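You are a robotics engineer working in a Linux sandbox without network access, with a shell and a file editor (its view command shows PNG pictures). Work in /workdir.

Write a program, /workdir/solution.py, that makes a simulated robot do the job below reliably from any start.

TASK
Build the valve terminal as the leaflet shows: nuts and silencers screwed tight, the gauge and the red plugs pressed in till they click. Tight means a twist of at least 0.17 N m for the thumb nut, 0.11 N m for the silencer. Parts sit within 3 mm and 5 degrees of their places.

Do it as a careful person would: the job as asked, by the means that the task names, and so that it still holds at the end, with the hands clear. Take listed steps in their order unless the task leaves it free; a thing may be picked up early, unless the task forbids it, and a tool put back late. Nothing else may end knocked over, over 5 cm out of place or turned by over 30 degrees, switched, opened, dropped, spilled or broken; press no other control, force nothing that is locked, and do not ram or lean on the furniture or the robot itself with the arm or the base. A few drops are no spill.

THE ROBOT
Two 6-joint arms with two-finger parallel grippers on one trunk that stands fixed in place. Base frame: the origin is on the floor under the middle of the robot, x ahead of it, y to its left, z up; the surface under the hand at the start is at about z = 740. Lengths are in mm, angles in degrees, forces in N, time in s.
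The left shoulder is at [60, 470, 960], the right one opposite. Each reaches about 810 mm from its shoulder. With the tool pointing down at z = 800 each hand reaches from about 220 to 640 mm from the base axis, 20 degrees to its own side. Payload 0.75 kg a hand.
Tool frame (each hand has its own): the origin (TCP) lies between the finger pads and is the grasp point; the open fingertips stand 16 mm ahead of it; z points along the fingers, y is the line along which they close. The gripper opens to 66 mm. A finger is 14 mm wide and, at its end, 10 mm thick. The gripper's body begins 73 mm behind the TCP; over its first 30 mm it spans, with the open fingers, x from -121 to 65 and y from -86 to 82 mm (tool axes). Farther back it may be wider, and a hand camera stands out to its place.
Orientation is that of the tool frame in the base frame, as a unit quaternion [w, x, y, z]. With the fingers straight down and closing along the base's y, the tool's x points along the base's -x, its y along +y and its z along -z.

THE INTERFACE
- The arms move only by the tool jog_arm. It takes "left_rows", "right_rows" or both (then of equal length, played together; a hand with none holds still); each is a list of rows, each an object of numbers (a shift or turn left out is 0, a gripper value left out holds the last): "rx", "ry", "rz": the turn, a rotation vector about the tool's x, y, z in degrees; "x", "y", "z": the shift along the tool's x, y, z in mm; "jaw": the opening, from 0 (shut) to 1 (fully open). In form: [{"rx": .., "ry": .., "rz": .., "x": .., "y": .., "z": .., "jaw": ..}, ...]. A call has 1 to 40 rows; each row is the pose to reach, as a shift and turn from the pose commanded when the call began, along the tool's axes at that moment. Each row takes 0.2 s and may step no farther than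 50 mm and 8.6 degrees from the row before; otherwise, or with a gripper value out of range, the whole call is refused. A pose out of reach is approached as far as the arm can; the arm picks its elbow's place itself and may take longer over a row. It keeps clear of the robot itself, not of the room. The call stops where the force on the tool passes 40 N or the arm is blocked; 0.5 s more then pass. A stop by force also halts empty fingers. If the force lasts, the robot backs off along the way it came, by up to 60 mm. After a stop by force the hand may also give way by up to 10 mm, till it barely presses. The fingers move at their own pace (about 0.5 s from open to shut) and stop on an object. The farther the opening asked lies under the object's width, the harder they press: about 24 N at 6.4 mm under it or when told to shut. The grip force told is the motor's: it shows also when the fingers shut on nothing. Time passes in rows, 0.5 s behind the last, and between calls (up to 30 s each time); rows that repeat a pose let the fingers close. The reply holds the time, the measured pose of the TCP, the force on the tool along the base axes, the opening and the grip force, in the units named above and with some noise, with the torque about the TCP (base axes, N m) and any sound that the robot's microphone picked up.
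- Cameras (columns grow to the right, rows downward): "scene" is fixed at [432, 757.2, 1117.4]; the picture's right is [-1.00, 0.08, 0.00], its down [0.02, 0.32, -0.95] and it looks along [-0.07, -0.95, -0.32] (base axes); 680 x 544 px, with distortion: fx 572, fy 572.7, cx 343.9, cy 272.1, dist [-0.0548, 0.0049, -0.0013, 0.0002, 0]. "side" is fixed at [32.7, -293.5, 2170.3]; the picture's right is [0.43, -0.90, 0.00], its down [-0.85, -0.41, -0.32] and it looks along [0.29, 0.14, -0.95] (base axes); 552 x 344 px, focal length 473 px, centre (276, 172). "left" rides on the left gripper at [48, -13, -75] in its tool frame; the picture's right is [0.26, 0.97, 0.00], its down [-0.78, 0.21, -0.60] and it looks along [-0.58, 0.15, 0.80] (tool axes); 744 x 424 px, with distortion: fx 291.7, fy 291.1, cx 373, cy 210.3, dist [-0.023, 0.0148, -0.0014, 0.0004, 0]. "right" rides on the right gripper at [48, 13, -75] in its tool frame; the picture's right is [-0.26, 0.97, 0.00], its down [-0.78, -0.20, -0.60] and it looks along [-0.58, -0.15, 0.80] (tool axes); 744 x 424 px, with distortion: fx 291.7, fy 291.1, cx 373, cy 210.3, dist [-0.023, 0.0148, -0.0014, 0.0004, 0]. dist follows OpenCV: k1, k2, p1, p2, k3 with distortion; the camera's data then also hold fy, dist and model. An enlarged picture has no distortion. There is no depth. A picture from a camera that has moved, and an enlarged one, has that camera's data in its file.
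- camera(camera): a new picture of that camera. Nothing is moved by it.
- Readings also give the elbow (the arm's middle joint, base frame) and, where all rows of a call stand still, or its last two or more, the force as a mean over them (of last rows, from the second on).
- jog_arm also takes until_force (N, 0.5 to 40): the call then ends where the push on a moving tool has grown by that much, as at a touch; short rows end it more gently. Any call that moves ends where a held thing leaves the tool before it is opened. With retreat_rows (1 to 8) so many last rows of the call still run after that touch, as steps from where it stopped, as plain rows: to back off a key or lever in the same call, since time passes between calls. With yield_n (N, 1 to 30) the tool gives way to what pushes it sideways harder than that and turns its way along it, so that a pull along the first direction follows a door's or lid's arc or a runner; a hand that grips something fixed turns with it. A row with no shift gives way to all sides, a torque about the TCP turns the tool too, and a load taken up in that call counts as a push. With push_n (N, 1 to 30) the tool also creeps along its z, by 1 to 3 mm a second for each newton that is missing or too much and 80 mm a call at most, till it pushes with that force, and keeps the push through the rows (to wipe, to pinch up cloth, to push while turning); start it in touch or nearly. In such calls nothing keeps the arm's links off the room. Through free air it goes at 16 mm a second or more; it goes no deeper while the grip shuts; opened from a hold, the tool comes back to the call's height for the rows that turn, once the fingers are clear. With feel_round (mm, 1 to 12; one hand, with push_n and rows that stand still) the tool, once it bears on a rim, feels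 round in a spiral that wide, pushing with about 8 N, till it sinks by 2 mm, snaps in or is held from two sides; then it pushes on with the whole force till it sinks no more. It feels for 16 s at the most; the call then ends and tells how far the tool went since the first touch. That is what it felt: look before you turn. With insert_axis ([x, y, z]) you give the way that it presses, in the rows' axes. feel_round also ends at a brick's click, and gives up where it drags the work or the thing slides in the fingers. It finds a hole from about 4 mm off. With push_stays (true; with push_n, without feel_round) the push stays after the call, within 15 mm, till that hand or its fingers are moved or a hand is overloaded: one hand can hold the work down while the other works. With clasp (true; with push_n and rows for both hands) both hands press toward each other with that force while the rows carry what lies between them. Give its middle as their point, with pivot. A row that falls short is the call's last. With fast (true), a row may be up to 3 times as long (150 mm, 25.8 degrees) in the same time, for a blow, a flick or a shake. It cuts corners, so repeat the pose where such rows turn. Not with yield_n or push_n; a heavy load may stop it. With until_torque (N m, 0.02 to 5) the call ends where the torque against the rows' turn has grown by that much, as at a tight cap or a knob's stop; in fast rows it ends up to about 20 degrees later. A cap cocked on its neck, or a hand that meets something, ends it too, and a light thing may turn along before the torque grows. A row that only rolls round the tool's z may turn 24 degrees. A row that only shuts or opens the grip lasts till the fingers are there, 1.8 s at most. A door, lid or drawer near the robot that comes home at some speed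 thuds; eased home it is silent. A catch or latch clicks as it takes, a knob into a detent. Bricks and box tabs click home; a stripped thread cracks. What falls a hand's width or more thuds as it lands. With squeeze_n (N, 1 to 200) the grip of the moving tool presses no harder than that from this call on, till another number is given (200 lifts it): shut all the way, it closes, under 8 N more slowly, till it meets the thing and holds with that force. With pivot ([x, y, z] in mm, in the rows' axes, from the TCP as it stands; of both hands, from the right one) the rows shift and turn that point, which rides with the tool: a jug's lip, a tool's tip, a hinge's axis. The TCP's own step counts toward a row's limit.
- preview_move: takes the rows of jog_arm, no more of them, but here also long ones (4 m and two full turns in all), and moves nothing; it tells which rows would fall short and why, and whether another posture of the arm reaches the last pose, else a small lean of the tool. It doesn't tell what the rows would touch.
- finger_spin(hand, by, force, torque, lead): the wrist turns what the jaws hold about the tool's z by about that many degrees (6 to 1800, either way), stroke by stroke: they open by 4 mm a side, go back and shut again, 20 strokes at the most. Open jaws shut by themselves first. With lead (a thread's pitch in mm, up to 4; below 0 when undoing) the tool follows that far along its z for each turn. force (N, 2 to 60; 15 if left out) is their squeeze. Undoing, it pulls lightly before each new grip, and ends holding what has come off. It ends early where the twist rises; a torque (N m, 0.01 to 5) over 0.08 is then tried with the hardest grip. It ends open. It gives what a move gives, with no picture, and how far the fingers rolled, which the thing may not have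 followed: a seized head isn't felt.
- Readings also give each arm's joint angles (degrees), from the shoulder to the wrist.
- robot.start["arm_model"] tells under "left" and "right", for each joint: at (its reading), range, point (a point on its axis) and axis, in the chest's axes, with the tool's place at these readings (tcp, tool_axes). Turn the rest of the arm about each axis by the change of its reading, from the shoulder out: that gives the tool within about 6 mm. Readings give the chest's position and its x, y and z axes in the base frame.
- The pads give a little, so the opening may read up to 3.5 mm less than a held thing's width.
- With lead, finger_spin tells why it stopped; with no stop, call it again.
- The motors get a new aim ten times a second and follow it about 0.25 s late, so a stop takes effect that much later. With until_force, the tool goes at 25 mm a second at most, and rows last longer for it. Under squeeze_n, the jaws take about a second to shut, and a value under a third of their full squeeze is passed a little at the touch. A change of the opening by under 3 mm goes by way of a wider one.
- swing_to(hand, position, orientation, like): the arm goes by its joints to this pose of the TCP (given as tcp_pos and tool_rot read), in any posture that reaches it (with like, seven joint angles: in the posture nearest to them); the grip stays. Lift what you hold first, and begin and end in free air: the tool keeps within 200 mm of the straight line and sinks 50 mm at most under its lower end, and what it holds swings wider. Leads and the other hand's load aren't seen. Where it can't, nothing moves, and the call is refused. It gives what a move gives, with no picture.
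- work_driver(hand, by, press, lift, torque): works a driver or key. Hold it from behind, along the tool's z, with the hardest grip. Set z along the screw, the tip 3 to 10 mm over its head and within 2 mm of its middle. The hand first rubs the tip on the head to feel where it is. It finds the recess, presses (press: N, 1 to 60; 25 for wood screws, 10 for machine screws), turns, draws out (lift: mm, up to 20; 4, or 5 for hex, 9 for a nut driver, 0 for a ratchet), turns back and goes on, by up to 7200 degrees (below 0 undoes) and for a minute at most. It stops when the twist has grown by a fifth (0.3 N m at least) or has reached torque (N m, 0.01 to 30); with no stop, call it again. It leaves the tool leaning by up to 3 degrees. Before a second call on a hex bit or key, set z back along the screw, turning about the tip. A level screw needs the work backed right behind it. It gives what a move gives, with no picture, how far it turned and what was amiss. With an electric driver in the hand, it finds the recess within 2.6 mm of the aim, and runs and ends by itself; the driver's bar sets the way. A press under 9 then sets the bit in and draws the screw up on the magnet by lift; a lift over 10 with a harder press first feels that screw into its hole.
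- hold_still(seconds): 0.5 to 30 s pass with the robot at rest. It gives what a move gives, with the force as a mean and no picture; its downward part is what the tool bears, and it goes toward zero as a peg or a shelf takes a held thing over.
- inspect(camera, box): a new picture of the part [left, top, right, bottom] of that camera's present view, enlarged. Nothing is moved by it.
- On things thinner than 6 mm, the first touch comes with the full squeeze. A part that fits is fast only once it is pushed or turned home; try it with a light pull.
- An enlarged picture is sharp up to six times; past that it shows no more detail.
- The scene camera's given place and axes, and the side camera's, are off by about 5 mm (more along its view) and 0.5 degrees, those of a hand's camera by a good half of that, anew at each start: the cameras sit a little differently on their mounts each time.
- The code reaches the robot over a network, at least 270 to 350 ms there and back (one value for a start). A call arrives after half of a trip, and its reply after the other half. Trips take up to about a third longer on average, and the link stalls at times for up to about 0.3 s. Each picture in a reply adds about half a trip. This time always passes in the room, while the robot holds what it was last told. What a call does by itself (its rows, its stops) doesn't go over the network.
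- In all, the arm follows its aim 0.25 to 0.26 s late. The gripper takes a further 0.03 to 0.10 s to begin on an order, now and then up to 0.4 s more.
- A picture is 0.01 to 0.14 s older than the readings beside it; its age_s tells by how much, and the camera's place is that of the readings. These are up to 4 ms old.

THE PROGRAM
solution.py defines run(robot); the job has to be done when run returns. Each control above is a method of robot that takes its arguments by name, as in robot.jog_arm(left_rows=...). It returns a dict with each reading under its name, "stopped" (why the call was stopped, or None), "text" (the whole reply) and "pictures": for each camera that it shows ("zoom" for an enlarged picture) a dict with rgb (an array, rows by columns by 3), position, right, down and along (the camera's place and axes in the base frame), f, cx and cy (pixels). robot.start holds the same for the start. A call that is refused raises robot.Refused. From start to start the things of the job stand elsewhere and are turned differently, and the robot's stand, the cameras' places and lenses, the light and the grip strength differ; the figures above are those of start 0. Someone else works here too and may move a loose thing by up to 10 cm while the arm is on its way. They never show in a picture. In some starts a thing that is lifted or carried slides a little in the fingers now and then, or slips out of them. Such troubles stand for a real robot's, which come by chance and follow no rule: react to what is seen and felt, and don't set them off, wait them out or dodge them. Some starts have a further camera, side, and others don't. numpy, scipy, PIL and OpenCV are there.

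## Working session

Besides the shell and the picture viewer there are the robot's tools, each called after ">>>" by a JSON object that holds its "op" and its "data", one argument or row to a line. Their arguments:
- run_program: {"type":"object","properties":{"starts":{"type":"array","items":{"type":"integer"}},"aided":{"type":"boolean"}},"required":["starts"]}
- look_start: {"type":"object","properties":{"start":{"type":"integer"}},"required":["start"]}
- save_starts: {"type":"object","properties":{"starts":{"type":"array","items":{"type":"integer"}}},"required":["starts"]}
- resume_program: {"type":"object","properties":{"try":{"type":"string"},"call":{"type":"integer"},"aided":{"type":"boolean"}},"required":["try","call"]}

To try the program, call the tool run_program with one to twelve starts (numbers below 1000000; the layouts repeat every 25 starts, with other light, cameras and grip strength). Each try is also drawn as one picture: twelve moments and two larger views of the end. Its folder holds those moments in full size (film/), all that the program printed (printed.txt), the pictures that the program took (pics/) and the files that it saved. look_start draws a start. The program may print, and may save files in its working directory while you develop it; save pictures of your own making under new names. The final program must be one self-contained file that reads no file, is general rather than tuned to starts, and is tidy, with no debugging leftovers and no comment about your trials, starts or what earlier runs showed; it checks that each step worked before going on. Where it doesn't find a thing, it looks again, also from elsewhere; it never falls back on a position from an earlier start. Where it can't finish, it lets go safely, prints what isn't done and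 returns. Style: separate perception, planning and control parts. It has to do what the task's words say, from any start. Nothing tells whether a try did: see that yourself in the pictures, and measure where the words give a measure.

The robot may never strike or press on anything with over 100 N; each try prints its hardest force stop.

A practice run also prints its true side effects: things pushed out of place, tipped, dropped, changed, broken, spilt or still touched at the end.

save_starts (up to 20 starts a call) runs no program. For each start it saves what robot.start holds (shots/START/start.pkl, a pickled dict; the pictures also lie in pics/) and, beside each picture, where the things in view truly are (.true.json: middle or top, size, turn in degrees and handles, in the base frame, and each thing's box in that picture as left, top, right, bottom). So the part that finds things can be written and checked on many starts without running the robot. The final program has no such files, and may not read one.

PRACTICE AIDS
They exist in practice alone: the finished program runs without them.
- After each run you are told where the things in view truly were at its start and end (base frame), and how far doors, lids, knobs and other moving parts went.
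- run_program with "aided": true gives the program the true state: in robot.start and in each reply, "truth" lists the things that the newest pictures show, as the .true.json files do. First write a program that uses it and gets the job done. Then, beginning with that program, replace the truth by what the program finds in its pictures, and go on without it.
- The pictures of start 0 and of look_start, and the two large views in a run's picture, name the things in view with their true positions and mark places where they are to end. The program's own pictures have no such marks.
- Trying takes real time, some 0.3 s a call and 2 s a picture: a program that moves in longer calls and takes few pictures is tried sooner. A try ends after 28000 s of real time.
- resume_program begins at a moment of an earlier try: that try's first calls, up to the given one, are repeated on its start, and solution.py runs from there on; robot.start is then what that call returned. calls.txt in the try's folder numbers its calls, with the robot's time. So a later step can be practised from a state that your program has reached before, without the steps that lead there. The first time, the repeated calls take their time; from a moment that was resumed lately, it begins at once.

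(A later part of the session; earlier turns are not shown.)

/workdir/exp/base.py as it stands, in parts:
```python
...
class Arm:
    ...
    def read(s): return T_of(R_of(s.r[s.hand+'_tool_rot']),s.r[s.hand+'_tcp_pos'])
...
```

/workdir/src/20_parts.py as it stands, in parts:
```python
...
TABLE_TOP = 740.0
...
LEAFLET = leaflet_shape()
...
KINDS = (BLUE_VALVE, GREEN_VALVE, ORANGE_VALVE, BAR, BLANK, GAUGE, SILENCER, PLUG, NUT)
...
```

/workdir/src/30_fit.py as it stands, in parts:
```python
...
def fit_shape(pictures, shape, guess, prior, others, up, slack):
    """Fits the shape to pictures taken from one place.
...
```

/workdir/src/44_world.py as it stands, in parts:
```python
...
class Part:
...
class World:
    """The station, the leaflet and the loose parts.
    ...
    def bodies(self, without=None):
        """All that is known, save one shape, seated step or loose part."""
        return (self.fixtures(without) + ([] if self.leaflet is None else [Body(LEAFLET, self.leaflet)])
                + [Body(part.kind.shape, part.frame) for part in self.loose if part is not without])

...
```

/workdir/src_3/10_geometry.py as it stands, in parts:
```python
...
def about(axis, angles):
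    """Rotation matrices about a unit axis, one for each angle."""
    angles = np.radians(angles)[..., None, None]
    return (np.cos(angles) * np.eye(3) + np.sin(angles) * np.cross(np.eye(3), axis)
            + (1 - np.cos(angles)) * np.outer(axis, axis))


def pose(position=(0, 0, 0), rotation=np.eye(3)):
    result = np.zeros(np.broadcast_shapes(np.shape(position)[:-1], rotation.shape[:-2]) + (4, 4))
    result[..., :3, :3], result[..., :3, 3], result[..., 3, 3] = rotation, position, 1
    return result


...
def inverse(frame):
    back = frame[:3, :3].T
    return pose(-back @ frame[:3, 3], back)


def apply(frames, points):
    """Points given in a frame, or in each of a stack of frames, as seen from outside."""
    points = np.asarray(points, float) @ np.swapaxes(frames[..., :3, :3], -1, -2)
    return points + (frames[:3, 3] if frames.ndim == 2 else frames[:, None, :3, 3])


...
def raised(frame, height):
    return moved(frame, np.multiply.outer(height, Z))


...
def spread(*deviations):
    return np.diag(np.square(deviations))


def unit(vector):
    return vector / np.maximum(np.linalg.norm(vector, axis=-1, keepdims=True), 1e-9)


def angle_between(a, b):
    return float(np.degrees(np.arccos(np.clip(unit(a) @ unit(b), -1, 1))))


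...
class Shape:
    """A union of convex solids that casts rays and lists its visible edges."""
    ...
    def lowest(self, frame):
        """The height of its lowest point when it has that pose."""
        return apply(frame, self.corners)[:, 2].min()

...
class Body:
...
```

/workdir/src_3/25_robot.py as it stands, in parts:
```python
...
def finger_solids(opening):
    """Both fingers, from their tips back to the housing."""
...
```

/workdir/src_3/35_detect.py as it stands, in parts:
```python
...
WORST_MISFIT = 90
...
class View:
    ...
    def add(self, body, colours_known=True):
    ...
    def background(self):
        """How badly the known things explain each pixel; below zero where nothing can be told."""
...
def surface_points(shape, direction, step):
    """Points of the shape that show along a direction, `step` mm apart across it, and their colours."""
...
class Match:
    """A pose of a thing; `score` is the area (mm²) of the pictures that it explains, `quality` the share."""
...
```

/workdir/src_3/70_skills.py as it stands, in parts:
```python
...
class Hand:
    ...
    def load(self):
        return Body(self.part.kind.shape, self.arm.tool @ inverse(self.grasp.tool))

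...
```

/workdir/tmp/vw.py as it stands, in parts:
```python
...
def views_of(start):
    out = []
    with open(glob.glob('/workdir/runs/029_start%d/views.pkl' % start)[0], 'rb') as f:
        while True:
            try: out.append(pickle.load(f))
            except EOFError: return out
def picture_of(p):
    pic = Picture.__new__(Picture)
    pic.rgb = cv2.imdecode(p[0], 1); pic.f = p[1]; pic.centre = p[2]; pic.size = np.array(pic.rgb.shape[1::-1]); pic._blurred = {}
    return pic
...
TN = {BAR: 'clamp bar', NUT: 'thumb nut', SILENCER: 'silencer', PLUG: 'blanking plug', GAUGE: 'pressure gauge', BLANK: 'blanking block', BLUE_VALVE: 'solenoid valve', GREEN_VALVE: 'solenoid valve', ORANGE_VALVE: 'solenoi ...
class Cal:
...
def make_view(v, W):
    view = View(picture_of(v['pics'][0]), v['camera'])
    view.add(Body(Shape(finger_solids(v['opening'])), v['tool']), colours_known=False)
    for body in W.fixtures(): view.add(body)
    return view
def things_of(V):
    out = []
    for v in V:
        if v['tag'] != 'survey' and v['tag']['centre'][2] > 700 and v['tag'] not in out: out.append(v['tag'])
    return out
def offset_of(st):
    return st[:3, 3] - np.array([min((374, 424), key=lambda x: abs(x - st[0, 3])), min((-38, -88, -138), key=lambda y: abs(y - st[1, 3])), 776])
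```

```bash
cd /workdir && cat > tmp/est.py <<'E'
def spiral(count):
    heights = 1 - (2 * np.arange(count) + 1) / count
    return np.einsum("nij,nj->ni", about(Z, 137.508 * np.arange(count)), np.c_[np.sqrt(1 - heights ** 2), 0 * heights, heights])
DIRECTIONS = spiral(500)

@functools.cache
def looks_of(shape, count):
    step = np.sqrt(np.mean([len(surface_points(shape, tuple(d), 2.0)[0]) for d in spiral(12)]) * 4 / count)
    looks = [surface_points.__wrapped__(shape, tuple(d), step) for d in DIRECTIONS]
    most = max(len(c) for _, c in looks)
    points, colours, areas = np.zeros((len(looks), most, 3), np.float32), np.zeros((len(looks), most), np.int32), np.zeros((len(looks), most), np.float32)
    for i, (p, c) in enumerate(looks):
        points[i, :len(c)], colours[i, :len(c)], areas[i, :len(c)] = p, c, step ** 2
    return points, colours, areas

def scores_of(views, shape, frames, count):
    points, colours, areas = looks_of(shape, count)
    gain, shown = np.zeros(len(frames)), np.zeros(len(frames))
    for view in views:
        seen = (inverse(view.camera) @ frames).astype(np.float32)
        middles = apply(seen, shape.middle[None])[:, 0]
        side = np.argmax(np.einsum("ni,nij->nj", unit(middles), seen[:, :3, :3]) @ DIRECTIONS.T, 1)
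        p = points[side] @ np.swapaxes(seen[:, :3, :3], 1, 2) + seen[:, None, :3, 3]
        x, y, z = p[..., 0], p[..., 1], p[..., 2]
        picture = view.picture
        scale = np.float32(picture.f) / np.maximum(z, 1)
        u, v = (np.clip(values * scale + np.float32(centre + 0.5), 0, size - 1).astype(np.int32) for values, centre, size in zip((x, y), picture.centre, picture.size))
        pixel = v * picture.size[0] + u
        bg = view.background.take(pixel)
        area = areas[side] * ((z < view.depth.take(pixel) + 6) & (bg >= 0))
        gain += np.sum((bg - view.misfits.take(pixel + colours[side] * view.depth.size)) * area, 1) / WORST_MISFIT
        shown += area.sum(1)
    return gain, shown

def lowest_of(shape, frames):
    return (frames[:, 2, :3] @ shape.corners.T).min(1) + frames[:, 2, 3]

def search_pose(views, kind, guess, reach=22, N=12000, keep=4):
    rng, shape = np.random.default_rng(0), kind.shape
    middle = apply(guess, shape.middle)
    def placed(rotations, middles):
        return pose(middles, rotations) @ pose(-shape.middle)
    def shaken(frames, size):
        n = len(frames)
        turns = Rotation.from_rotvec(rng.normal(0, size / min(shape.radius, 60), (n, 3))).as_matrix()
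        return placed(turns @ frames[:, :3, :3], apply(frames, shape.middle[None])[:, 0] + rng.normal(0, size * 0.6, (n, 3)))
    rests = np.array(kind.rests())[:, :3, :3]
    rot = np.r_[about(Z, rng.uniform(0, 360, N // 2)) @ rests[rng.integers(len(rests), size=N // 2)], Rotation.random(N // 2, rng).as_matrix()]
    frames = placed(rot, middle + rng.normal(0, reach / 2.2, (N, 3)) * [1, 1, 0])
    frames = raised(frames, shape.lowest(guess) - lowest_of(shape, frames) + (rng.random(N) < 0.3) * rng.exponential(8, N))
    frames = np.r_[frames, shaken(np.repeat(guess[None], N // 6, 0), 8)]
    def rate(frames, count):
        gain, shown = scores_of(views, shape, frames, count)
        return gain * np.clip(1 - 0.03 * (TABLE_TOP - 1 - lowest_of(shape, frames)), 0, 1)
    scores = rate(frames, 50)
    for count, size, tries, pts in ((200, 5, 16, 50), (120, 4, 16, 50), (60, 3, 24, 150), (40, 2.2, 24, 150), (24, 1.6, 40, 150), (12, 1.2, 60, 400), (8, 0.8, 60, 400), (6, 0.5, 60, 400)):
        frames = frames[distinct(kind, frames, scores, count)]
        more = np.concatenate([frames[None], shaken(np.tile(frames, (tries, 1, 1)), size).reshape(tries, -1, 4, 4)])
        scores = rate(more.reshape(-1, 4, 4), pts).reshape(tries + 1, -1)
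        frames, scores = more[scores.argmax(0), np.arange(len(frames))], scores.max(0)
    frames = frames[distinct(kind, frames, scores, keep)]
    gain, shown = scores_of(views, shape, frames, 400)
    return [Match(f, g, g / max(s, 1)) for f, g, s in zip(frames, gain, shown)]

def distinct(kind, frames, scores, count):
    order = np.argsort(-scores)[:40 * count]
    axes = frames[order][:, :3, 2:3] if kind.is_round else frames[order][:, :3, :3]
    axes = axes.reshape(len(order), -1) / np.sqrt(axes.shape[2])
    is_left, chosen = np.ones(len(order), bool), []
    while is_left.any() and len(chosen) < count:
        first = is_left.argmax()
        chosen.append(order[first])
        is_left &= axes @ axes[first] < (0.985 if count > 50 else 0.95)
    return chosen
E
cat > tmp/h4.py <<'E'
exec(open('/workdir/tmp/vw.py').read()); exec(open('/workdir/tmp/est.py').read())
import sys
def cases(s):
    V = views_of(s); W = World(Cal(V[0]['station'])); W.leaflet = V[0]['leaflet']
    stock = [Part(KINDS[k], f) for k, f in pickle.load(open('tmp/stock%d.pkl' % s, 'rb'))]
    for t in things_of(V):
        c = np.array(t['centre']) + offset_of(W.station)
        ps = [p for p in stock if TN[p.kind] == t['name']]
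        p = min(ps, key=lambda p: np.linalg.norm(p.middle - c)) if ps else None
        if p is None or np.linalg.norm(p.middle - c) > 35:
            if t['name'] == 'solenoid valve': continue
            k = [k for k in TN if TN[k] == t['name']][0]; p = Part(k, pose((c[0] + 5, c[1] - 6, 740)))
        W.loose = [q for q in stock if q is not p]
        vs = [v for v in V if v['tag'] == t]
        views = [make_view(v, W) for v in vs]
        for view in views:
            for b in W.bodies()[2:]: view.add(b, colours_known=b.shape is not LEAFLET)
        yield t, c, p, W, vs, views
if __name__ == '__main__':
  for s in map(int, sys.argv[1:]):
    for t, c, p, W, vs, views in cases(s):
        t0 = time.time()
        ms = search_pose(views[:3], p.kind, p.frame)
        m = ms[0]; d = apply(m.frame, p.kind.shape.middle) - c
        tilt = angle_between(m.frame[:3, 2], Z)
        print(s, '%-14s' % p.kind.name, '%3d' % t['tilt'], 'tilt %3.0f' % tilt, d.round(0), 'q %.2f' % m.quality, 'BAD' if abs(tilt - t['tilt']) > 12 or np.linalg.norm(d) > 5 else '   ', [(round(angle_between(x.frame[:3, 2], Z)), round(x.score / m.score, 2)) for x in ms[1:]], '%.1fs' % (time.time() - t0))
E
(./py tmp/h4.py 125 126 127 128 130 131 > tmp/a.txt & ./py tmp/h4.py 132 133 137 143 147 > tmp/b.txt; wait); cat tmp/a.txt tmp/b.txt
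```

```text
125 thumb nut      180 tilt 179 [ 1.  0. -0.] q 0.94     [(57, np.float64(0.92)), (56, np.float64(0.92)), (1, np.float64(0.92))] 4.0s
125 silencer        90 tilt  87 [ 0.  1. -0.] q 0.76     [(49, np.float64(0.68)), (125, np.float64(0.59)), (67, np.float64(0.47))] 4.1s
125 silencer        90 tilt  89 [ 0. -0. -0.] q 0.74     [(107, np.float64(0.65)), (52, np.float64(0.69)), (32, np.float64(0.53))] 1.3s
125 clamp bar        0 tilt 179 [-1. -1.  1.] q 0.86 BAD [(1, np.float64(1.0)), (4, np.float64(0.99)), (179, np.float64(0.99))] 5.7s
125 gauge           90 tilt  94 [3. 1. 0.] q 0.73     [(116, np.float64(0.79)), (157, np.float64(0.75)), (162, np.float64(0.67))] 4.1s
125 blue valve      90 tilt  90 [ 3. -1. -0.] q 0.87     [(117, np.float64(0.72)), (89, np.float64(0.67)), (46, np.float64(0.69))] 4.0s
125 green valve    152 tilt 153 [ 5. -1. -1.] q 0.69 BAD [(160, np.float64(0.74)), (141, np.float64(0.72)), (164, np.float64(0.61))] 3.4s
126 red plug        90 tilt  88 [ 1.  1. -2.] q 0.88     [(91, np.float64(0.79)), (115, np.float64(0.75)), (59, np.float64(0.81))] 3.2s
126 silencer        90 tilt  91 [ 2.  1. -1.] q 0.74     [(65, np.float64(0.78)), (116, np.float64(0.62)), (38, np.float64(0.65))] 1.1s
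126 orange valve    90 tilt  91 [ 2. -0. -0.] q 0.87     [(121, np.float64(0.78)), (90, np.float64(0.72)), (89, np.float64(0.67))] 3.6s
126 thumb nut       90 tilt 160 [ 4. -2. -1.] q 0.87 BAD [(5, np.float64(1.01)), (27, np.float64(0.99)), (52, np.float64(0.99))] 1.4s
126 blanking block  90 tilt  88 [ 0.  1. -1.] q 0.83     [(87, np.float64(0.92)), (89, np.float64(0.9)), (89, np.float64(0.88))] 2.7s
126 red plug        90 tilt  88 [ 1.  1. -0.] q 0.83     [(96, np.float64(0.84)), (120, np.float64(0.76)), (130, np.float64(0.67))] 1.4s
126 thumb nut      180 tilt 179 [-0.  1. -2.] q 0.91     [(58, np.float64(0.96)), (4, np.float64(0.94)), (59, np.float64(0.93))] 1.1s
126 gauge           90 tilt  90 [-1.  1. -1.] q 0.71     [(81, np.float64(0.73)), (151, np.float64(0.64)), (138, np.float64(0.63))] 1.0s
126 green valve     90 tilt  88 [-1. -1.  0.] q 0.86     [(114, np.float64(0.81)), (91, np.float64(0.71)), (91, np.float64(0.69))] 0.9s
126 blue valve      90 tilt  91 [-1. -0. -0.] q 0.88     [(61, np.float64(0.74)), (91, np.float64(0.66)), (90, np.float64(0.64))] 1.2s
126 clamp bar      180 tilt   9 [-0.  0.  0.] q 0.84 BAD [(1, np.float64(0.98)), (28, np.float64(0.96)), (159, np.float64(0.93))] 1.0s
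127 red plug        90 tilt  85 [-1.  1.  0.] q 0.86     [(89, np.float64(0.83)), (112, np.float64(0.79)), (54, np.float64(0.7))] 1.1s
127 silencer        90 tilt  84 [-1. -1.  1.] q 0.75     [(105, np.float64(0.78)), (65, np.float64(0.65)), (62, np.float64(0.5))] 1.2s
127 gauge           90 tilt  97 [-0. -0.  1.] q 0.69     [(153, np.float64(0.84)), (174, np.float64(0.74)), (163, np.float64(0.7))] 1.3s
127 thumb nut       52 tilt 171 [ 1. -2. -1.] q 0.90 BAD [(162, np.float64(0.98)), (54, np.float64(0.97)), (58, np.float64(0.95))] 1.4s
127 silencer        90 tilt  89 [-0. -1.  0.] q 0.76     [(59, np.float64(0.86)), (117, np.float64(0.72)), (56, np.float64(0.39))] 1.0s
127 clamp bar        0 tilt   2 [ 1. -0.  1.] q 0.89     [(2, np.float64(0.98)), (179, np.float64(0.94)), (88, np.float64(0.94))] 1.8s
127 orange valve    90 tilt  89 [1. 1. 1.] q 0.64     [(115, np.float64(0.81)), (65, np.float64(0.8)), (90, np.float64(0.71))] 1.1s
127 blanking block  90 tilt  87 [-0.  0.  0.] q 0.84     [(91, np.float64(0.97)), (92, np.float64(0.96)), (91, np.float64(0.94))] 1.0s
127 green valve     90 tilt  91 [-0. -0. -0.] q 0.83     [(92, np.float64(0.63)), (86, np.float64(0.6)), (92, np.float64(0.58))] 1.2s
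128 green valve     11 tilt   8 [ 1. -1. -1.] q 0.50     [(26, np.float64(0.86)), (41, np.float64(0.76)), (33, np.float64(0.72))] 0.9s
128 thumb nut      180 tilt 176 [ 1. -1.  1.] q 0.92     [(58, np.float64(0.94)), (57, np.float64(0.96)), (56, np.float64(0.95))] 1.2s
128 silencer        90 tilt  89 [ 0. -0.  1.] q 0.75     [(50, np.float64(0.62)), (114, np.float64(0.63)), (30, np.float64(0.54))] 1.2s
128 gauge           90 tilt  91 [0. 0. 0.] q 0.81     [(109, np.float64(0.88)), (73, np.float64(0.86)), (87, np.float64(0.78))] 1.3s
128 thumb nut      180 tilt 176 [ 1. -0.  1.] q 0.90     [(58, np.float64(0.92)), (58, np.float64(0.94)), (57, np.float64(0.93))] 1.0s
128 clamp bar      180 tilt 176 [-3.  3.  2.] q 0.82     [(3, np.float64(1.0)), (154, np.float64(0.99)), (1, np.float64(0.99))] 1.4s
128 orange valve    90 tilt  90 [-6.  1. -0.] q 0.86 BAD [(116, np.float64(0.83)), (91, np.float64(0.68)), (90, np.float64(0.65))] 1.4s
130 gauge          180 tilt 109 [ 23. -48.  10.] q 0.21 BAD [(110, np.float64(0.0)), (145, np.float64(-1.53)), (147, np.float64(-1.84))] 1.3s
130 clamp bar       93 tilt  87 [  9. -12.  -5.] q 0.69 BAD [(91, np.float64(0.95)), (94, np.float64(0.95)), (75, np.float64(0.91))] 1.5s
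130 silencer       100 tilt  98 [ 2. -1. -1.] q 0.73     [(66, np.float64(0.8)), (119, np.float64(0.66)), (42, np.float64(0.5))] 1.3s
130 thumb nut      180 tilt 177 [ 2. -0. -0.] q 0.93     [(2, np.float64(0.98)), (56, np.float64(0.96)), (56, np.float64(0.92))] 1.2s
130 red plug        90 tilt  94 [-1.  0.  1.] q 0.87     [(71, np.float64(0.93)), (79, np.float64(0.83)), (113, np.float64(0.79))] 0.9s
130 orange valve    90 tilt  89 [ 1. -3.  2.] q 0.85     [(66, np.float64(0.86)), (116, np.float64(0.83)), (88, np.float64(0.69))] 0.9s
130 blue valve      90 tilt  89 [ 1. -3.  5.] q 0.84 BAD [(73, np.float64(0.8)), (90, np.float64(0.75)), (90, np.float64(0.74))] 1.3s
131 gauge           90 tilt  91 [ 5. -1.  0.] q 0.17 BAD [(124, np.float64(0.93)), (110, np.float64(0.77)), (137, np.float64(0.69))] 1.3s
131 red plug        90 tilt  92 [ 4. -0.  1.] q 0.88     [(100, np.float64(0.8)), (72, np.float64(0.77))] 1.0s
131 thumb nut       52 tilt  15 [ 2.  3. -2.] q 0.27 BAD [(155, np.float64(0.99)), (9, np.float64(0.99)), (23, np.float64(0.99))] 1.2s
131 silencer       100 tilt  98 [ 2.  3. -2.] q 0.76     [(75, np.float64(0.87)), (119, np.float64(0.63)), (53, np.float64(0.59))] 1.1s
131 silencer       100 tilt  98 [ 2.  1. -1.] q 0.76     [(59, np.float64(0.72)), (131, np.float64(0.57)), (56, np.float64(0.48))] 0.6s
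131 thumb nut      180 tilt 180 [ 1.  2. -1.] q 0.93     [(2, np.float64(0.98)), (57, np.float64(0.96)), (55, np.float64(0.96))] 0.6s
131 clamp bar        0 tilt   1 [-0.  2. -1.] q 0.92     [(176, np.float64(1.0)), (178, np.float64(0.96)), (1, np.float64(0.95))] 0.7s
131 orange valve    90 tilt  90 [-1.  1. -1.] q 0.89     [(93, np.float64(0.7)), (52, np.float64(0.71)), (91, np.float64(0.68))] 0.6s
131 blanking block  90 tilt 145 [-12.   2.   0.] q 0.14 BAD [(150, np.float64(0.98)), (154, np.float64(0.97)), (119, np.float64(0.96))] 0.7s
131 blue valve     101 tilt 109 [-1. -1.  1.] q 0.80     [(89, np.float64(0.99)), (108, np.float64(0.69)), (148, np.float64(0.69))] 0.7s
131 green valve     90 tilt  92 [-2. -0. -1.] q 0.85     [(62, np.float64(0.79)), (101, np.float64(0.73)), (88, np.float64(0.68))] 0.8s
132 silencer        90 tilt  90 [-3.  1. -1.] q 0.76     [(106, np.float64(0.6)), (124, np.float64(0.6)), (39, np.float64(0.43))] 4.2s
132 red plug        90 tilt  91 [-2. -0. -0.] q 0.86     [(93, np.float64(0.83)), (90, np.float64(0.63)), (152, np.float64(0.64))] 4.0s
132 gauge           90 tilt  93 [-2. -2. -1.] q 0.68     [(171, np.float64(0.81)), (165, np.float64(0.75)), (156, np.float64(0.74))] 4.2s
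132 thumb nut       90 tilt  49 [-1.  2. -2.] q 0.77 BAD [(78, np.float64(1.0)), (166, np.float64(0.98)), (170, np.float64(0.97))] 3.7s
132 silencer       100 tilt  95 [ 0. -1. -2.] q 0.75     [(68, np.float64(0.71)), (119, np.float64(0.6)), (55, np.float64(0.46))] 1.4s
132 green valve     90 tilt  91 [ 0. -1. -1.] q 0.85     [(90, np.float64(0.76)), (61, np.float64(0.69)), (96, np.float64(0.68))] 3.9s
132 blue valve     103 tilt  97 [ 3.  1. -2.] q 0.83     [(117, np.float64(0.8)), (96, np.float64(0.73)), (155, np.float64(0.66))] 3.8s
132 clamp bar        0 tilt   7 [ 0. -0.  1.] q 0.80     [(9, np.float64(0.99)), (161, np.float64(0.98)), (173, np.float64(0.95))] 4.5s
132 blanking block  90 tilt  91 [ 2. -1. -0.] q 0.89     [(89, np.float64(0.98)), (97, np.float64(0.97)), (94, np.float64(0.96))] 3.0s
133 thumb nut       90 tilt  90 [-5. -4. -1.] q 0.91 BAD [(1, np.float64(0.99)), (57, np.float64(0.98)), (169, np.float64(0.98))] 1.2s
133 red plug        90 tilt  90 [-3. -1.  1.] q 0.89     [(99, np.float64(0.81)), (71, np.float64(0.8)), (47, np.float64(0.81))] 0.9s
133 gauge          180 tilt 178 [-2. -2.  0.] q 0.76     [(162, np.float64(0.85)), (160, np.float64(0.89)), (153, np.float64(0.82))] 1.4s
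133 silencer        90 tilt  88 [-1. -1. -0.] q 0.75     [(61, np.float64(0.75)), (112, np.float64(0.79)), (27, np.float64(0.51))] 1.2s
133 thumb nut      180 tilt 176 [-1. -2.  0.] q 0.91     [(166, np.float64(0.96)), (54, np.float64(0.91)), (58, np.float64(0.94))] 1.1s
133 orange valve    90 tilt  91 [-1. -1.  0.] q 0.84     [(66, np.float64(0.8)), (89, np.float64(0.72)), (98, np.float64(0.63))] 3.2s
133 silencer        90 tilt  87 [2. 0. 1.] q 0.72     [(52, np.float64(0.78)), (120, np.float64(0.57)), (63, np.float64(0.37))] 1.1s
133 blue valve      90 tilt  92 [ 2. -2.  2.] q 0.86     [(113, np.float64(0.85)), (91, np.float64(0.73)), (92, np.float64(0.72))] 1.2s
133 green valve     79 tilt  77 [2. 1. 1.] q 0.72     [(102, np.float64(0.92)), (43, np.float64(0.77)), (127, np.float64(0.73))] 1.5s
133 clamp bar       13 tilt  15 [ 2. -2.  3.] q 0.87     [(131, np.float64(0.99)), (142, np.float64(0.98)), (163, np.float64(0.96))] 1.1s
137 silencer        90 tilt  87 [-3. -1.  0.] q 0.76     [(108, np.float64(0.8)), (58, np.float64(0.79)), (36, np.float64(0.61))] 1.1s
137 silencer       100 tilt 100 [-3.  0. -1.] q 0.74     [(121, np.float64(0.67)), (63, np.float64(0.73)), (58, np.float64(0.48))] 1.2s
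137 thumb nut       90 tilt 167 [-3. -2. -2.] q 0.88 BAD [(168, np.float64(1.0)), (90, np.float64(0.97)), (57, np.float64(0.97))] 1.1s
137 thumb nut       57 tilt 165 [-2. -0.  0.] q 0.94 BAD [(54, np.float64(0.99)), (156, np.float64(0.98)), (6, np.float64(0.98))] 1.0s
137 red plug       180 tilt 175 [0. 0. 0.] q 0.72     [(7, np.float64(0.94)), (19, np.float64(0.94)), (62, np.float64(0.91))] 1.3s
137 gauge           90 tilt  90 [-1. -2. -1.] q 0.82     [(136, np.float64(0.85)), (155, np.float64(0.81)), (75, np.float64(0.76))] 1.3s
137 clamp bar       91 tilt  89 [ 5. -2. -1.] q 0.85 BAD [(99, np.float64(0.98)), (100, np.float64(0.96)), (82, np.float64(0.93))] 1.2s
137 orange valve    90 tilt  92 [-0. -0.  0.] q 0.50     [(89, np.float64(0.65)), (36, np.float64(0.69)), (91, np.float64(0.59))] 1.3s
137 blue valve      90 tilt  89 [-0.  1.  0.] q 0.62     [(88, np.float64(0.73)), (10, np.float64(0.73)), (26, np.float64(0.64))] 1.0s
143 red plug        90 tilt  87 [-0.  1.  5.] q 0.87     [(115, np.float64(0.8)), (65, np.float64(0.73))] 1.0s
143 thumb nut       90 tilt 106 [-2.  2. -0.] q 0.11 BAD [(44, np.float64(0.94)), (151, np.float64(0.95)), (143, np.float64(0.81))] 1.2s
143 silencer        90 tilt  81 [0. 1. 2.] q 0.74     [(106, np.float64(0.87)), (40, np.float64(0.53)), (131, np.float64(0.58))] 1.2s
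143 silencer        90 tilt  89 [0. 0. 4.] q 0.79     [(103, np.float64(0.7)), (54, np.float64(0.67)), (79, np.float64(0.38))] 1.3s
143 gauge          180 tilt 178 [0. 0. 2.] q 0.79     [(157, np.float64(0.84)), (151, np.float64(0.75)), (149, np.float64(0.82))] 1.5s
143 green valve     90 tilt  90 [ 2. -1. -1.] q 0.85     [(114, np.float64(0.86)), (91, np.float64(0.76)), (91, np.float64(0.73))] 1.1s
143 clamp bar       90 tilt  94 [ 1. -1.  1.] q 0.75     [(2, np.float64(0.98)), (76, np.float64(0.98)), (55, np.float64(0.93))] 1.3s
143 orange valve    90 tilt  90 [ 3. -3. -1.] q 0.86     [(119, np.float64(0.8)), (97, np.float64(0.74)), (92, np.float64(0.7))] 1.3s
147 silencer        50 tilt  49 [-1. -0. -2.] q 0.87     [(81, np.float64(0.77)), (24, np.float64(0.77)), (73, np.float64(0.55))] 1.2s
147 gauge           90 tilt  90 [-0. -2. -3.] q 0.81     [(136, np.float64(0.76)), (99, np.float64(0.69)), (160, np.float64(0.67))] 0.9s
147 clamp bar        0 tilt   1 [-5. -5. -1.] q 0.84 BAD [(0, np.float64(0.99)), (28, np.float64(0.97)), (25, np.float64(0.96))] 1.5s
147 thumb nut       90 tilt  90 [ 2. -1. -6.] q 0.68 BAD [(80, np.float64(0.92)), (100, np.float64(0.92)), (11, np.float64(0.92))] 1.3s
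147 red plug        90 tilt  91 [ 1. -2.  0.] q 0.88     [(93, np.float64(0.84)), (68, np.float64(0.8)), (111, np.float64(0.82))] 1.0s
147 thumb nut      180 tilt 179 [ 2. -2. -0.] q 0.92     [(72, np.float64(0.96)), (1, np.float64(0.98)), (56, np.float64(0.93))] 1.2s
147 blanking block  81 tilt  91 [ 5.  3. -7.] q 0.57 BAD [(92, np.float64(0.98)), (97, np.float64(0.96)), (92, np.float64(0.9))] 1.5s
147 orange valve    90 tilt  90 [ 2. -2.  0.] q 0.88     [(58, np.float64(0.74)), (135, np.float64(0.75)), (91, np.float64(0.66))] 1.1s
```

```bash
cd /workdir && ./py - <<'E'
exec(open('/workdir/tmp/vw.py').read())
# stable rests by convex hull
from scipy.spatial import ConvexHull
for k in KINDS[2:]:
    sol = [s for s in k.shape.solids if not s.painted]
    vol = np.array([ConvexHull(np.r_[s.bottom, s.top]).volume for s in sol]); com = (vol[:, None] * np.array([np.r_[s.bottom, s.top].mean(0) for s in sol])).sum(0) / vol.sum()
    h = ConvexHull(np.concatenate([np.r_[s.bottom, s.top] for s in sol]))
    eq = np.unique(h.equations.round(3), axis=0)
    print(k.name, com, sorted(set(np.round(np.degrees(np.arccos(-eq[:, 2]))).astype(int).tolist())))
E
cat > tmp/h5.py <<'E'
exec(open('/workdir/tmp/h4.py').read().replace("__name__ == '__main__'", "0"))
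def fit_in(v, W, p, frame, doubt):
    back = inverse(v['camera'])
    others = [Body(b.shape, back @ b.frame) for b in W.bodies() + [Body(Shape(finger_solids(v['opening'])), v['tool'])]]
    pics = v.setdefault('P', [picture_of(x) for x in v['pics']])
    return fit_shape(pics[::-1], p.kind.shape, back @ frame, spread(*doubt), others, back[:3, 2], 4)
for s in map(int, sys.argv[2:]):
    for t, c, p, W, vs, views in cases(s):
        if sys.argv[1] not in p.kind.name: continue
        t0 = time.time()
        ms = search_pose(views[:3], p.kind, p.frame, keep=6)
        print(s, p.kind.name, t['tilt'])
        for m in ms:
            fits = [fit_in(v, W, p, m.frame, (2, 2, 2, 3, 3, 3)) for v in vs[:3]]
            print('     tilt %3.0f score %.2f' % (angle_between(m.frame[:3, 2], Z), m.score / ms[0].score), 'support', np.array([f.support for f in fits]), '%.2f' % np.mean([f.support for f in fits]), [f.samples for f in fits], np.array([angle_between((v['camera'] @ f.frame)[:3, 2], Z) for v, f in zip(vs, fits)]).round())
E
(./py tmp/h5.py nut 125 126 127 128 130 131 > tmp/a.txt & ./py tmp/h5.py nut 132 133 137 143 147 > tmp/b.txt; wait); cat tmp/a.txt tmp/b.txt
```

```text
orange valve [ 2.52  0.   18.95] [0, 79, 90, 91, 98, 154, 180]
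clamp bar [0. 0. 5.] [0, 90, 180]
blanking block [ 0.39  0.   15.4 ] [0, 90, 129, 130, 174, 180]
gauge [-0.    0.   24.71] [0, 50, 90, 180]
silencer [-0.   -0.   22.12] [0, 57, 90, 100, 132, 180]
red plug [-0.    0.   16.48] [0, 70, 90, 133, 180]
thumb nut [-0.   -0.   10.86] [0, 56, 90, 180]
125 thumb nut 180
     tilt 179 score 1.00 support [0.66 0.99 1.  ] 0.88 [204, 252, 277] [179. 178. 179.]
     tilt  57 score 0.92 support [0.53 0.71 0.71] 0.65 [334, 335, 334] [54. 52. 60.]
     tilt  56 score 0.92 support [0.73 0.73 0.7 ] 0.72 [342, 324, 367] [51. 56. 50.]
     tilt   1 score 0.92 support [0.77 0.79 0.83] 0.80 [350, 307, 333] [1. 1. 0.]
     tilt  51 score 0.93 support [0.68 0.86 0.48] 0.67 [340, 346, 362] [47. 43. 45.]
     tilt  38 score 0.94 support [0.7  0.74 0.65] 0.70 [331, 332, 355] [37. 32. 31.]
126 thumb nut 90
     tilt 160 score 1.00 support [0.73 0.64 0.77] 0.72 [254, 213, 271] [158. 160. 163.]
     tilt   5 score 1.01 support [0.69 0.64 0.83] 0.72 [338, 320, 329] [ 4. 11.  6.]
     tilt  27 score 0.99 support [0.61 0.64 0.8 ] 0.69 [315, 323, 343] [31. 31. 23.]
     tilt  52 score 0.99 support [0.62 0.5  0.68] 0.60 [317, 266, 330] [53. 51. 48.]
     tilt  67 score 0.98 support [0.57 0.49 0.68] 0.58 [334, 291, 332] [64. 70. 62.]
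     tilt  53 score 0.98 support [0.54 0.33 0.66] 0.51 [317, 305, 325] [48. 50. 48.]
126 thumb nut 180
     tilt 179 score 1.00 support [0.93 1.   1.  ] 0.98 [272, 289, 281] [178. 179. 179.]
     tilt  58 score 0.96 support [0.89 0.67 0.76] 0.77 [336, 326, 305] [55. 61. 55.]
     tilt   4 score 0.94 support [0.8  0.76 0.76] 0.77 [330, 343, 331] [2. 2. 1.]
     tilt  59 score 0.93 support [0.75 0.68 0.89] 0.78 [314, 344, 356] [60. 54. 52.]
     tilt  74 score 0.94 support [0.71 0.58 0.75] 0.68 [288, 276, 301] [74. 74. 75.]
127 thumb nut 52
     tilt 171 score 1.00 support [0.86 0.9  0.61] 0.79 [273, 218, 265] [173. 173. 169.]
     tilt 162 score 0.98 support [0.85 0.92 0.57] 0.78 [280, 220, 273] [168. 163. 163.]
     tilt  54 score 0.97 support [1.   0.65 0.94] 0.86 [350, 266, 370] [52. 53. 53.]
     tilt  58 score 0.95 support [0.72 0.58 0.59] 0.63 [330, 284, 323] [53. 56. 58.]
     tilt  56 score 0.94 support [0.64 0.59 0.6 ] 0.61 [334, 255, 333] [53. 55. 58.]
     tilt   7 score 0.93 support [0.73 0.75 0.53] 0.67 [347, 284, 331] [ 6. 15.  7.]
128 thumb nut 180
     tilt 176 score 1.00 support [0.78 1.   1.  ] 0.93 [294, 280, 279] [178. 179. 178.]
     tilt  58 score 0.94 support [0.75 0.7  0.69] 0.71 [337, 344, 357] [54. 57. 50.]
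     tilt  57 score 0.96 support [0.73 0.71 0.71] 0.72 [332, 350, 334] [56. 53. 59.]
     tilt  56 score 0.95 support [0.68 0.77 0.72] 0.72 [331, 337, 334] [54. 55. 56.]
     tilt   1 score 0.96 support [0.8  0.79 0.81] 0.80 [350, 336, 334] [1. 1. 0.]
     tilt  22 score 0.96 support [0.73 0.68 0.73] 0.71 [324, 345, 341] [29. 21. 17.]
128 thumb nut 180
     tilt 176 score 1.00 support [0.88 0.99 1.  ] 0.96 [264, 277, 284] [179. 178. 178.]
     tilt  58 score 0.92 support [0.8  0.88 0.75] 0.81 [328, 339, 376] [58. 55. 47.]
     tilt  58 score 0.94 support [0.9  0.76 0.73] 0.80 [325, 335, 348] [54. 56. 58.]
     tilt  57 score 0.93 support [0.82 0.7  0.86] 0.79 [325, 350, 346] [54. 53. 58.]
     tilt   8 score 0.97 support [0.77 0.79 0.8 ] 0.78 [328, 330, 335] [3. 2. 1.]
130 thumb nut 180
     tilt 177 score 1.00 support [0.9 1.  1. ] 0.97 [201, 279, 274] [176. 178. 179.]
     tilt   2 score 0.98 support [0.82 0.81 0.82] 0.82 [339, 331, 330] [1. 1. 1.]
     tilt  56 score 0.96 support [0.8  0.73 0.7 ] 0.75 [323, 345, 330] [57. 53. 57.]
     tilt  56 score 0.92 support [0.77 0.88 0.55] 0.73 [326, 349, 355] [51. 48. 50.]
     tilt  56 score 0.93 support [0.8  0.71 0.73] 0.75 [327, 332, 340] [54. 56. 53.]
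     tilt  25 score 0.95 support [0.79 0.72 0.68] 0.73 [309, 336, 343] [27. 26. 27.]
131 thumb nut 52
     tilt  15 score 1.00 support [0.72 0.41 0.56] 0.56 [239, 271, 360] [ 9. 16. 11.]
     tilt 155 score 0.99 support [0.98 0.48 0.64] 0.70 [166, 121, 292] [161. 158. 154.]
     tilt   9 score 0.99 support [0.68 0.54 0.78] 0.66 [180, 207, 334] [ 9. 12. 12.]
     tilt  23 score 0.99 support [0.58 0.38 0.52] 0.49 [230, 198, 346] [17. 22. 20.]
     tilt  51 score 0.98 support [0.63 0.49 0.62] 0.58 [230, 191, 316] [47. 52. 49.]
     tilt 138 score 0.95 support [0.71 0.35 0.8 ] 0.62 [160, 146, 240] [139. 138. 135.]
131 thumb nut 180
     tilt 180 score 1.00 support [0.9 1.  1. ] 0.97 [270, 283, 286] [179. 179. 179.]
     tilt   2 score 0.98 support [0.78 0.77 0.78] 0.78 [325, 333, 342] [1. 1. 1.]
     tilt  57 score 0.96 support [0.74 0.72 0.87] 0.78 [329, 346, 354] [55. 53. 52.]
     tilt  55 score 0.96 support [0.76 0.9  0.69] 0.78 [322, 362, 334] [55. 50. 49.]
     tilt  72 score 0.91 support [0.88 0.65 0.74] 0.76 [328, 328, 356] [68. 70. 64.]
     tilt  81 score 0.91 support [0.72 0.52 0.79] 0.68 [345, 306, 295] [72. 84. 81.]
132 thumb nut 90
     tilt  49 score 1.00 support [0.54 0.63 0.51] 0.56 [316, 312, 225] [47. 48. 47.]
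     tilt  78 score 1.00 support [0.87 0.73 0.88] 0.83 [335, 305, 224] [81. 87. 86.]
     tilt 166 score 0.98 support [0.51 0.74 0.53] 0.59 [217, 269, 157] [164. 161. 167.]
     tilt 170 score 0.97 support [0.55 0.68 0.67] 0.63 [229, 241, 127] [168. 169. 173.]
     tilt   2 score 0.97 support [0.63 0.65 0.51] 0.60 [325, 319, 206] [ 1. 10.  4.]
     tilt  58 score 0.97 support [0.53 0.62 0.38] 0.51 [301, 305, 207] [54. 54. 58.]
133 thumb nut 90
     tilt  90 score 1.00 support [0.96 0.9  0.97] 0.95 [312, 388, 306] [91. 90. 88.]
     tilt   1 score 0.99 support [0.7  0.72 0.66] 0.69 [315, 351, 316] [5. 2. 3.]
     tilt  57 score 0.98 support [0.58 0.78 0.6 ] 0.65 [319, 350, 316] [58. 61. 58.]
     tilt 169 score 0.98 support [0.67 0.72 0.67] 0.69 [260, 295, 257] [172. 170. 170.]
     tilt 162 score 0.97 support [0.76 0.79 0.85] 0.80 [260, 290, 265] [163. 161. 162.]
     tilt  76 score 0.97 support [0.52 0.62 0.67] 0.60 [328, 371, 331] [74. 73. 75.]
133 thumb nut 180
     tilt 176 score 1.00 support [0.68 0.95 0.98] 0.87 [284, 280, 237] [177. 178. 178.]
     tilt 166 score 0.96 support [0.77 0.94 0.97] 0.89 [292, 279, 243] [166. 179. 177.]
     tilt  54 score 0.91 support [0.64 0.84 0.48] 0.65 [342, 340, 301] [50. 53. 50.]
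     tilt  58 score 0.94 support [0.66 0.67 0.68] 0.67 [337, 341, 299] [54. 56. 50.]
     tilt  48 score 0.91 support [0.55 0.48 0.77] 0.60 [344, 367, 326] [49. 46. 42.]
     tilt  57 score 0.90 support [0.56 0.7  0.65] 0.64 [343, 364, 291] [55. 51. 57.]
137 thumb nut 90
     tilt 167 score 1.00 support [0.61 0.72 0.79] 0.70 [269, 231, 275] [170. 172. 172.]
     tilt 168 score 1.00 support [0.61 0.81 0.85] 0.76 [265, 296, 279] [169. 165. 170.]
     tilt  90 score 0.97 support [0.91 0.73 0.96] 0.87 [349, 332, 363] [90. 89. 90.]
     tilt  57 score 0.97 support [0.56 0.72 0.62] 0.63 [330, 376, 336] [51. 60. 61.]
     tilt  52 score 0.96 support [0.56 0.66 0.73] 0.65 [328, 331, 356] [53. 53. 43.]
     tilt   4 score 0.95 support [0.61 0.64 0.68] 0.64 [334, 330, 334] [4. 8. 2.]
137 thumb nut 57
     tilt 165 score 1.00 support [0.9  0.59 0.77] 0.75 [282, 248, 283] [172. 166. 167.]
     tilt  54 score 0.99 support [0.99 0.75 0.88] 0.87 [338, 371, 339] [55. 57. 56.]
     tilt 156 score 0.98 support [0.81 0.65 0.74] 0.73 [274, 281, 273] [165. 156. 162.]
     tilt   6 score 0.98 support [0.75 0.46 0.67] 0.63 [338, 334, 336] [ 5. 10.  3.]
     tilt  52 score 0.98 support [0.7  0.46 0.55] 0.57 [330, 334, 347] [48. 53. 49.]
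     tilt  30 score 0.97 support [0.66 0.43 0.57] 0.56 [337, 361, 343] [20. 27. 26.]
143 thumb nut 90
     tilt 106 score 1.00 support [0.87 0.96 0.  ] 0.61 [119, 90, 0] [ 99.  97. 106.]
     tilt  44 score 0.94 support [0.91 0.94 0.02] 0.62 [65, 63, 45] [44. 39. 44.]
     tilt 151 score 0.95 support [0.81 0.91 0.4 ] 0.71 [48, 70, 20] [152. 150. 150.]
     tilt 143 score 0.81 support [0.82 0.79 0.  ] 0.54 [50, 53, 0] [143. 141. 143.]
     tilt 138 score 0.81 support [0.75 0.87 0.  ] 0.54 [107, 89, 0] [141. 137. 138.]
     tilt  72 score 0.81 support [1.   0.83 0.  ] 0.61 [84, 64, 0] [80. 75. 71.]
147 thumb nut 90
     tilt  90 score 1.00 support [0.96 0.59 0.99] 0.84 [366, 304, 336] [89. 93. 89.]
     tilt  80 score 0.92 support [0.53 0.66 0.45] 0.55 [300, 264, 251] [78. 78. 77.]
     tilt 100 score 0.92 support [0.48 0.49 0.66] 0.54 [292, 286, 258] [103.  99. 100.]
     tilt  11 score 0.92 support [0.6  0.61 0.73] 0.65 [262, 219, 269] [11.  7. 15.]
     tilt  71 score 0.91 support [0.47 0.51 0.67] 0.55 [348, 252, 263] [66. 71. 73.]
     tilt 123 score 0.89 support [0.82 0.55 0.75] 0.71 [313, 299, 302] [120. 122. 127.]
147 thumb nut 180
     tilt 179 score 1.00 support [0.97 0.89 1.  ] 0.95 [268, 276, 273] [179. 179. 180.]
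     tilt  72 score 0.96 support [0.77 0.61 0.75] 0.71 [322, 336, 350] [66. 69. 66.]
     tilt   1 score 0.98 support [0.84 0.73 0.82] 0.80 [324, 344, 330] [1. 1. 0.]
     tilt  56 score 0.93 support [0.66 0.87 0.56] 0.70 [334, 338, 382] [53. 55. 57.]
     tilt  56 score 0.92 support [0.75 0.71 0.83] 0.76 [322, 355, 333] [55. 53. 57.]
     tilt  69 score 0.90 support [0.58 0.71 0.53] 0.61 [367, 344, 306] [68. 63. 69.]
```

```bash
cd /workdir; ls tmp/est.py tmp/h[1-5].py
```

```text
tmp/est.py
tmp/h1.py
tmp/h2.py
tmp/h3.py
tmp/h4.py
tmp/h5.py
```

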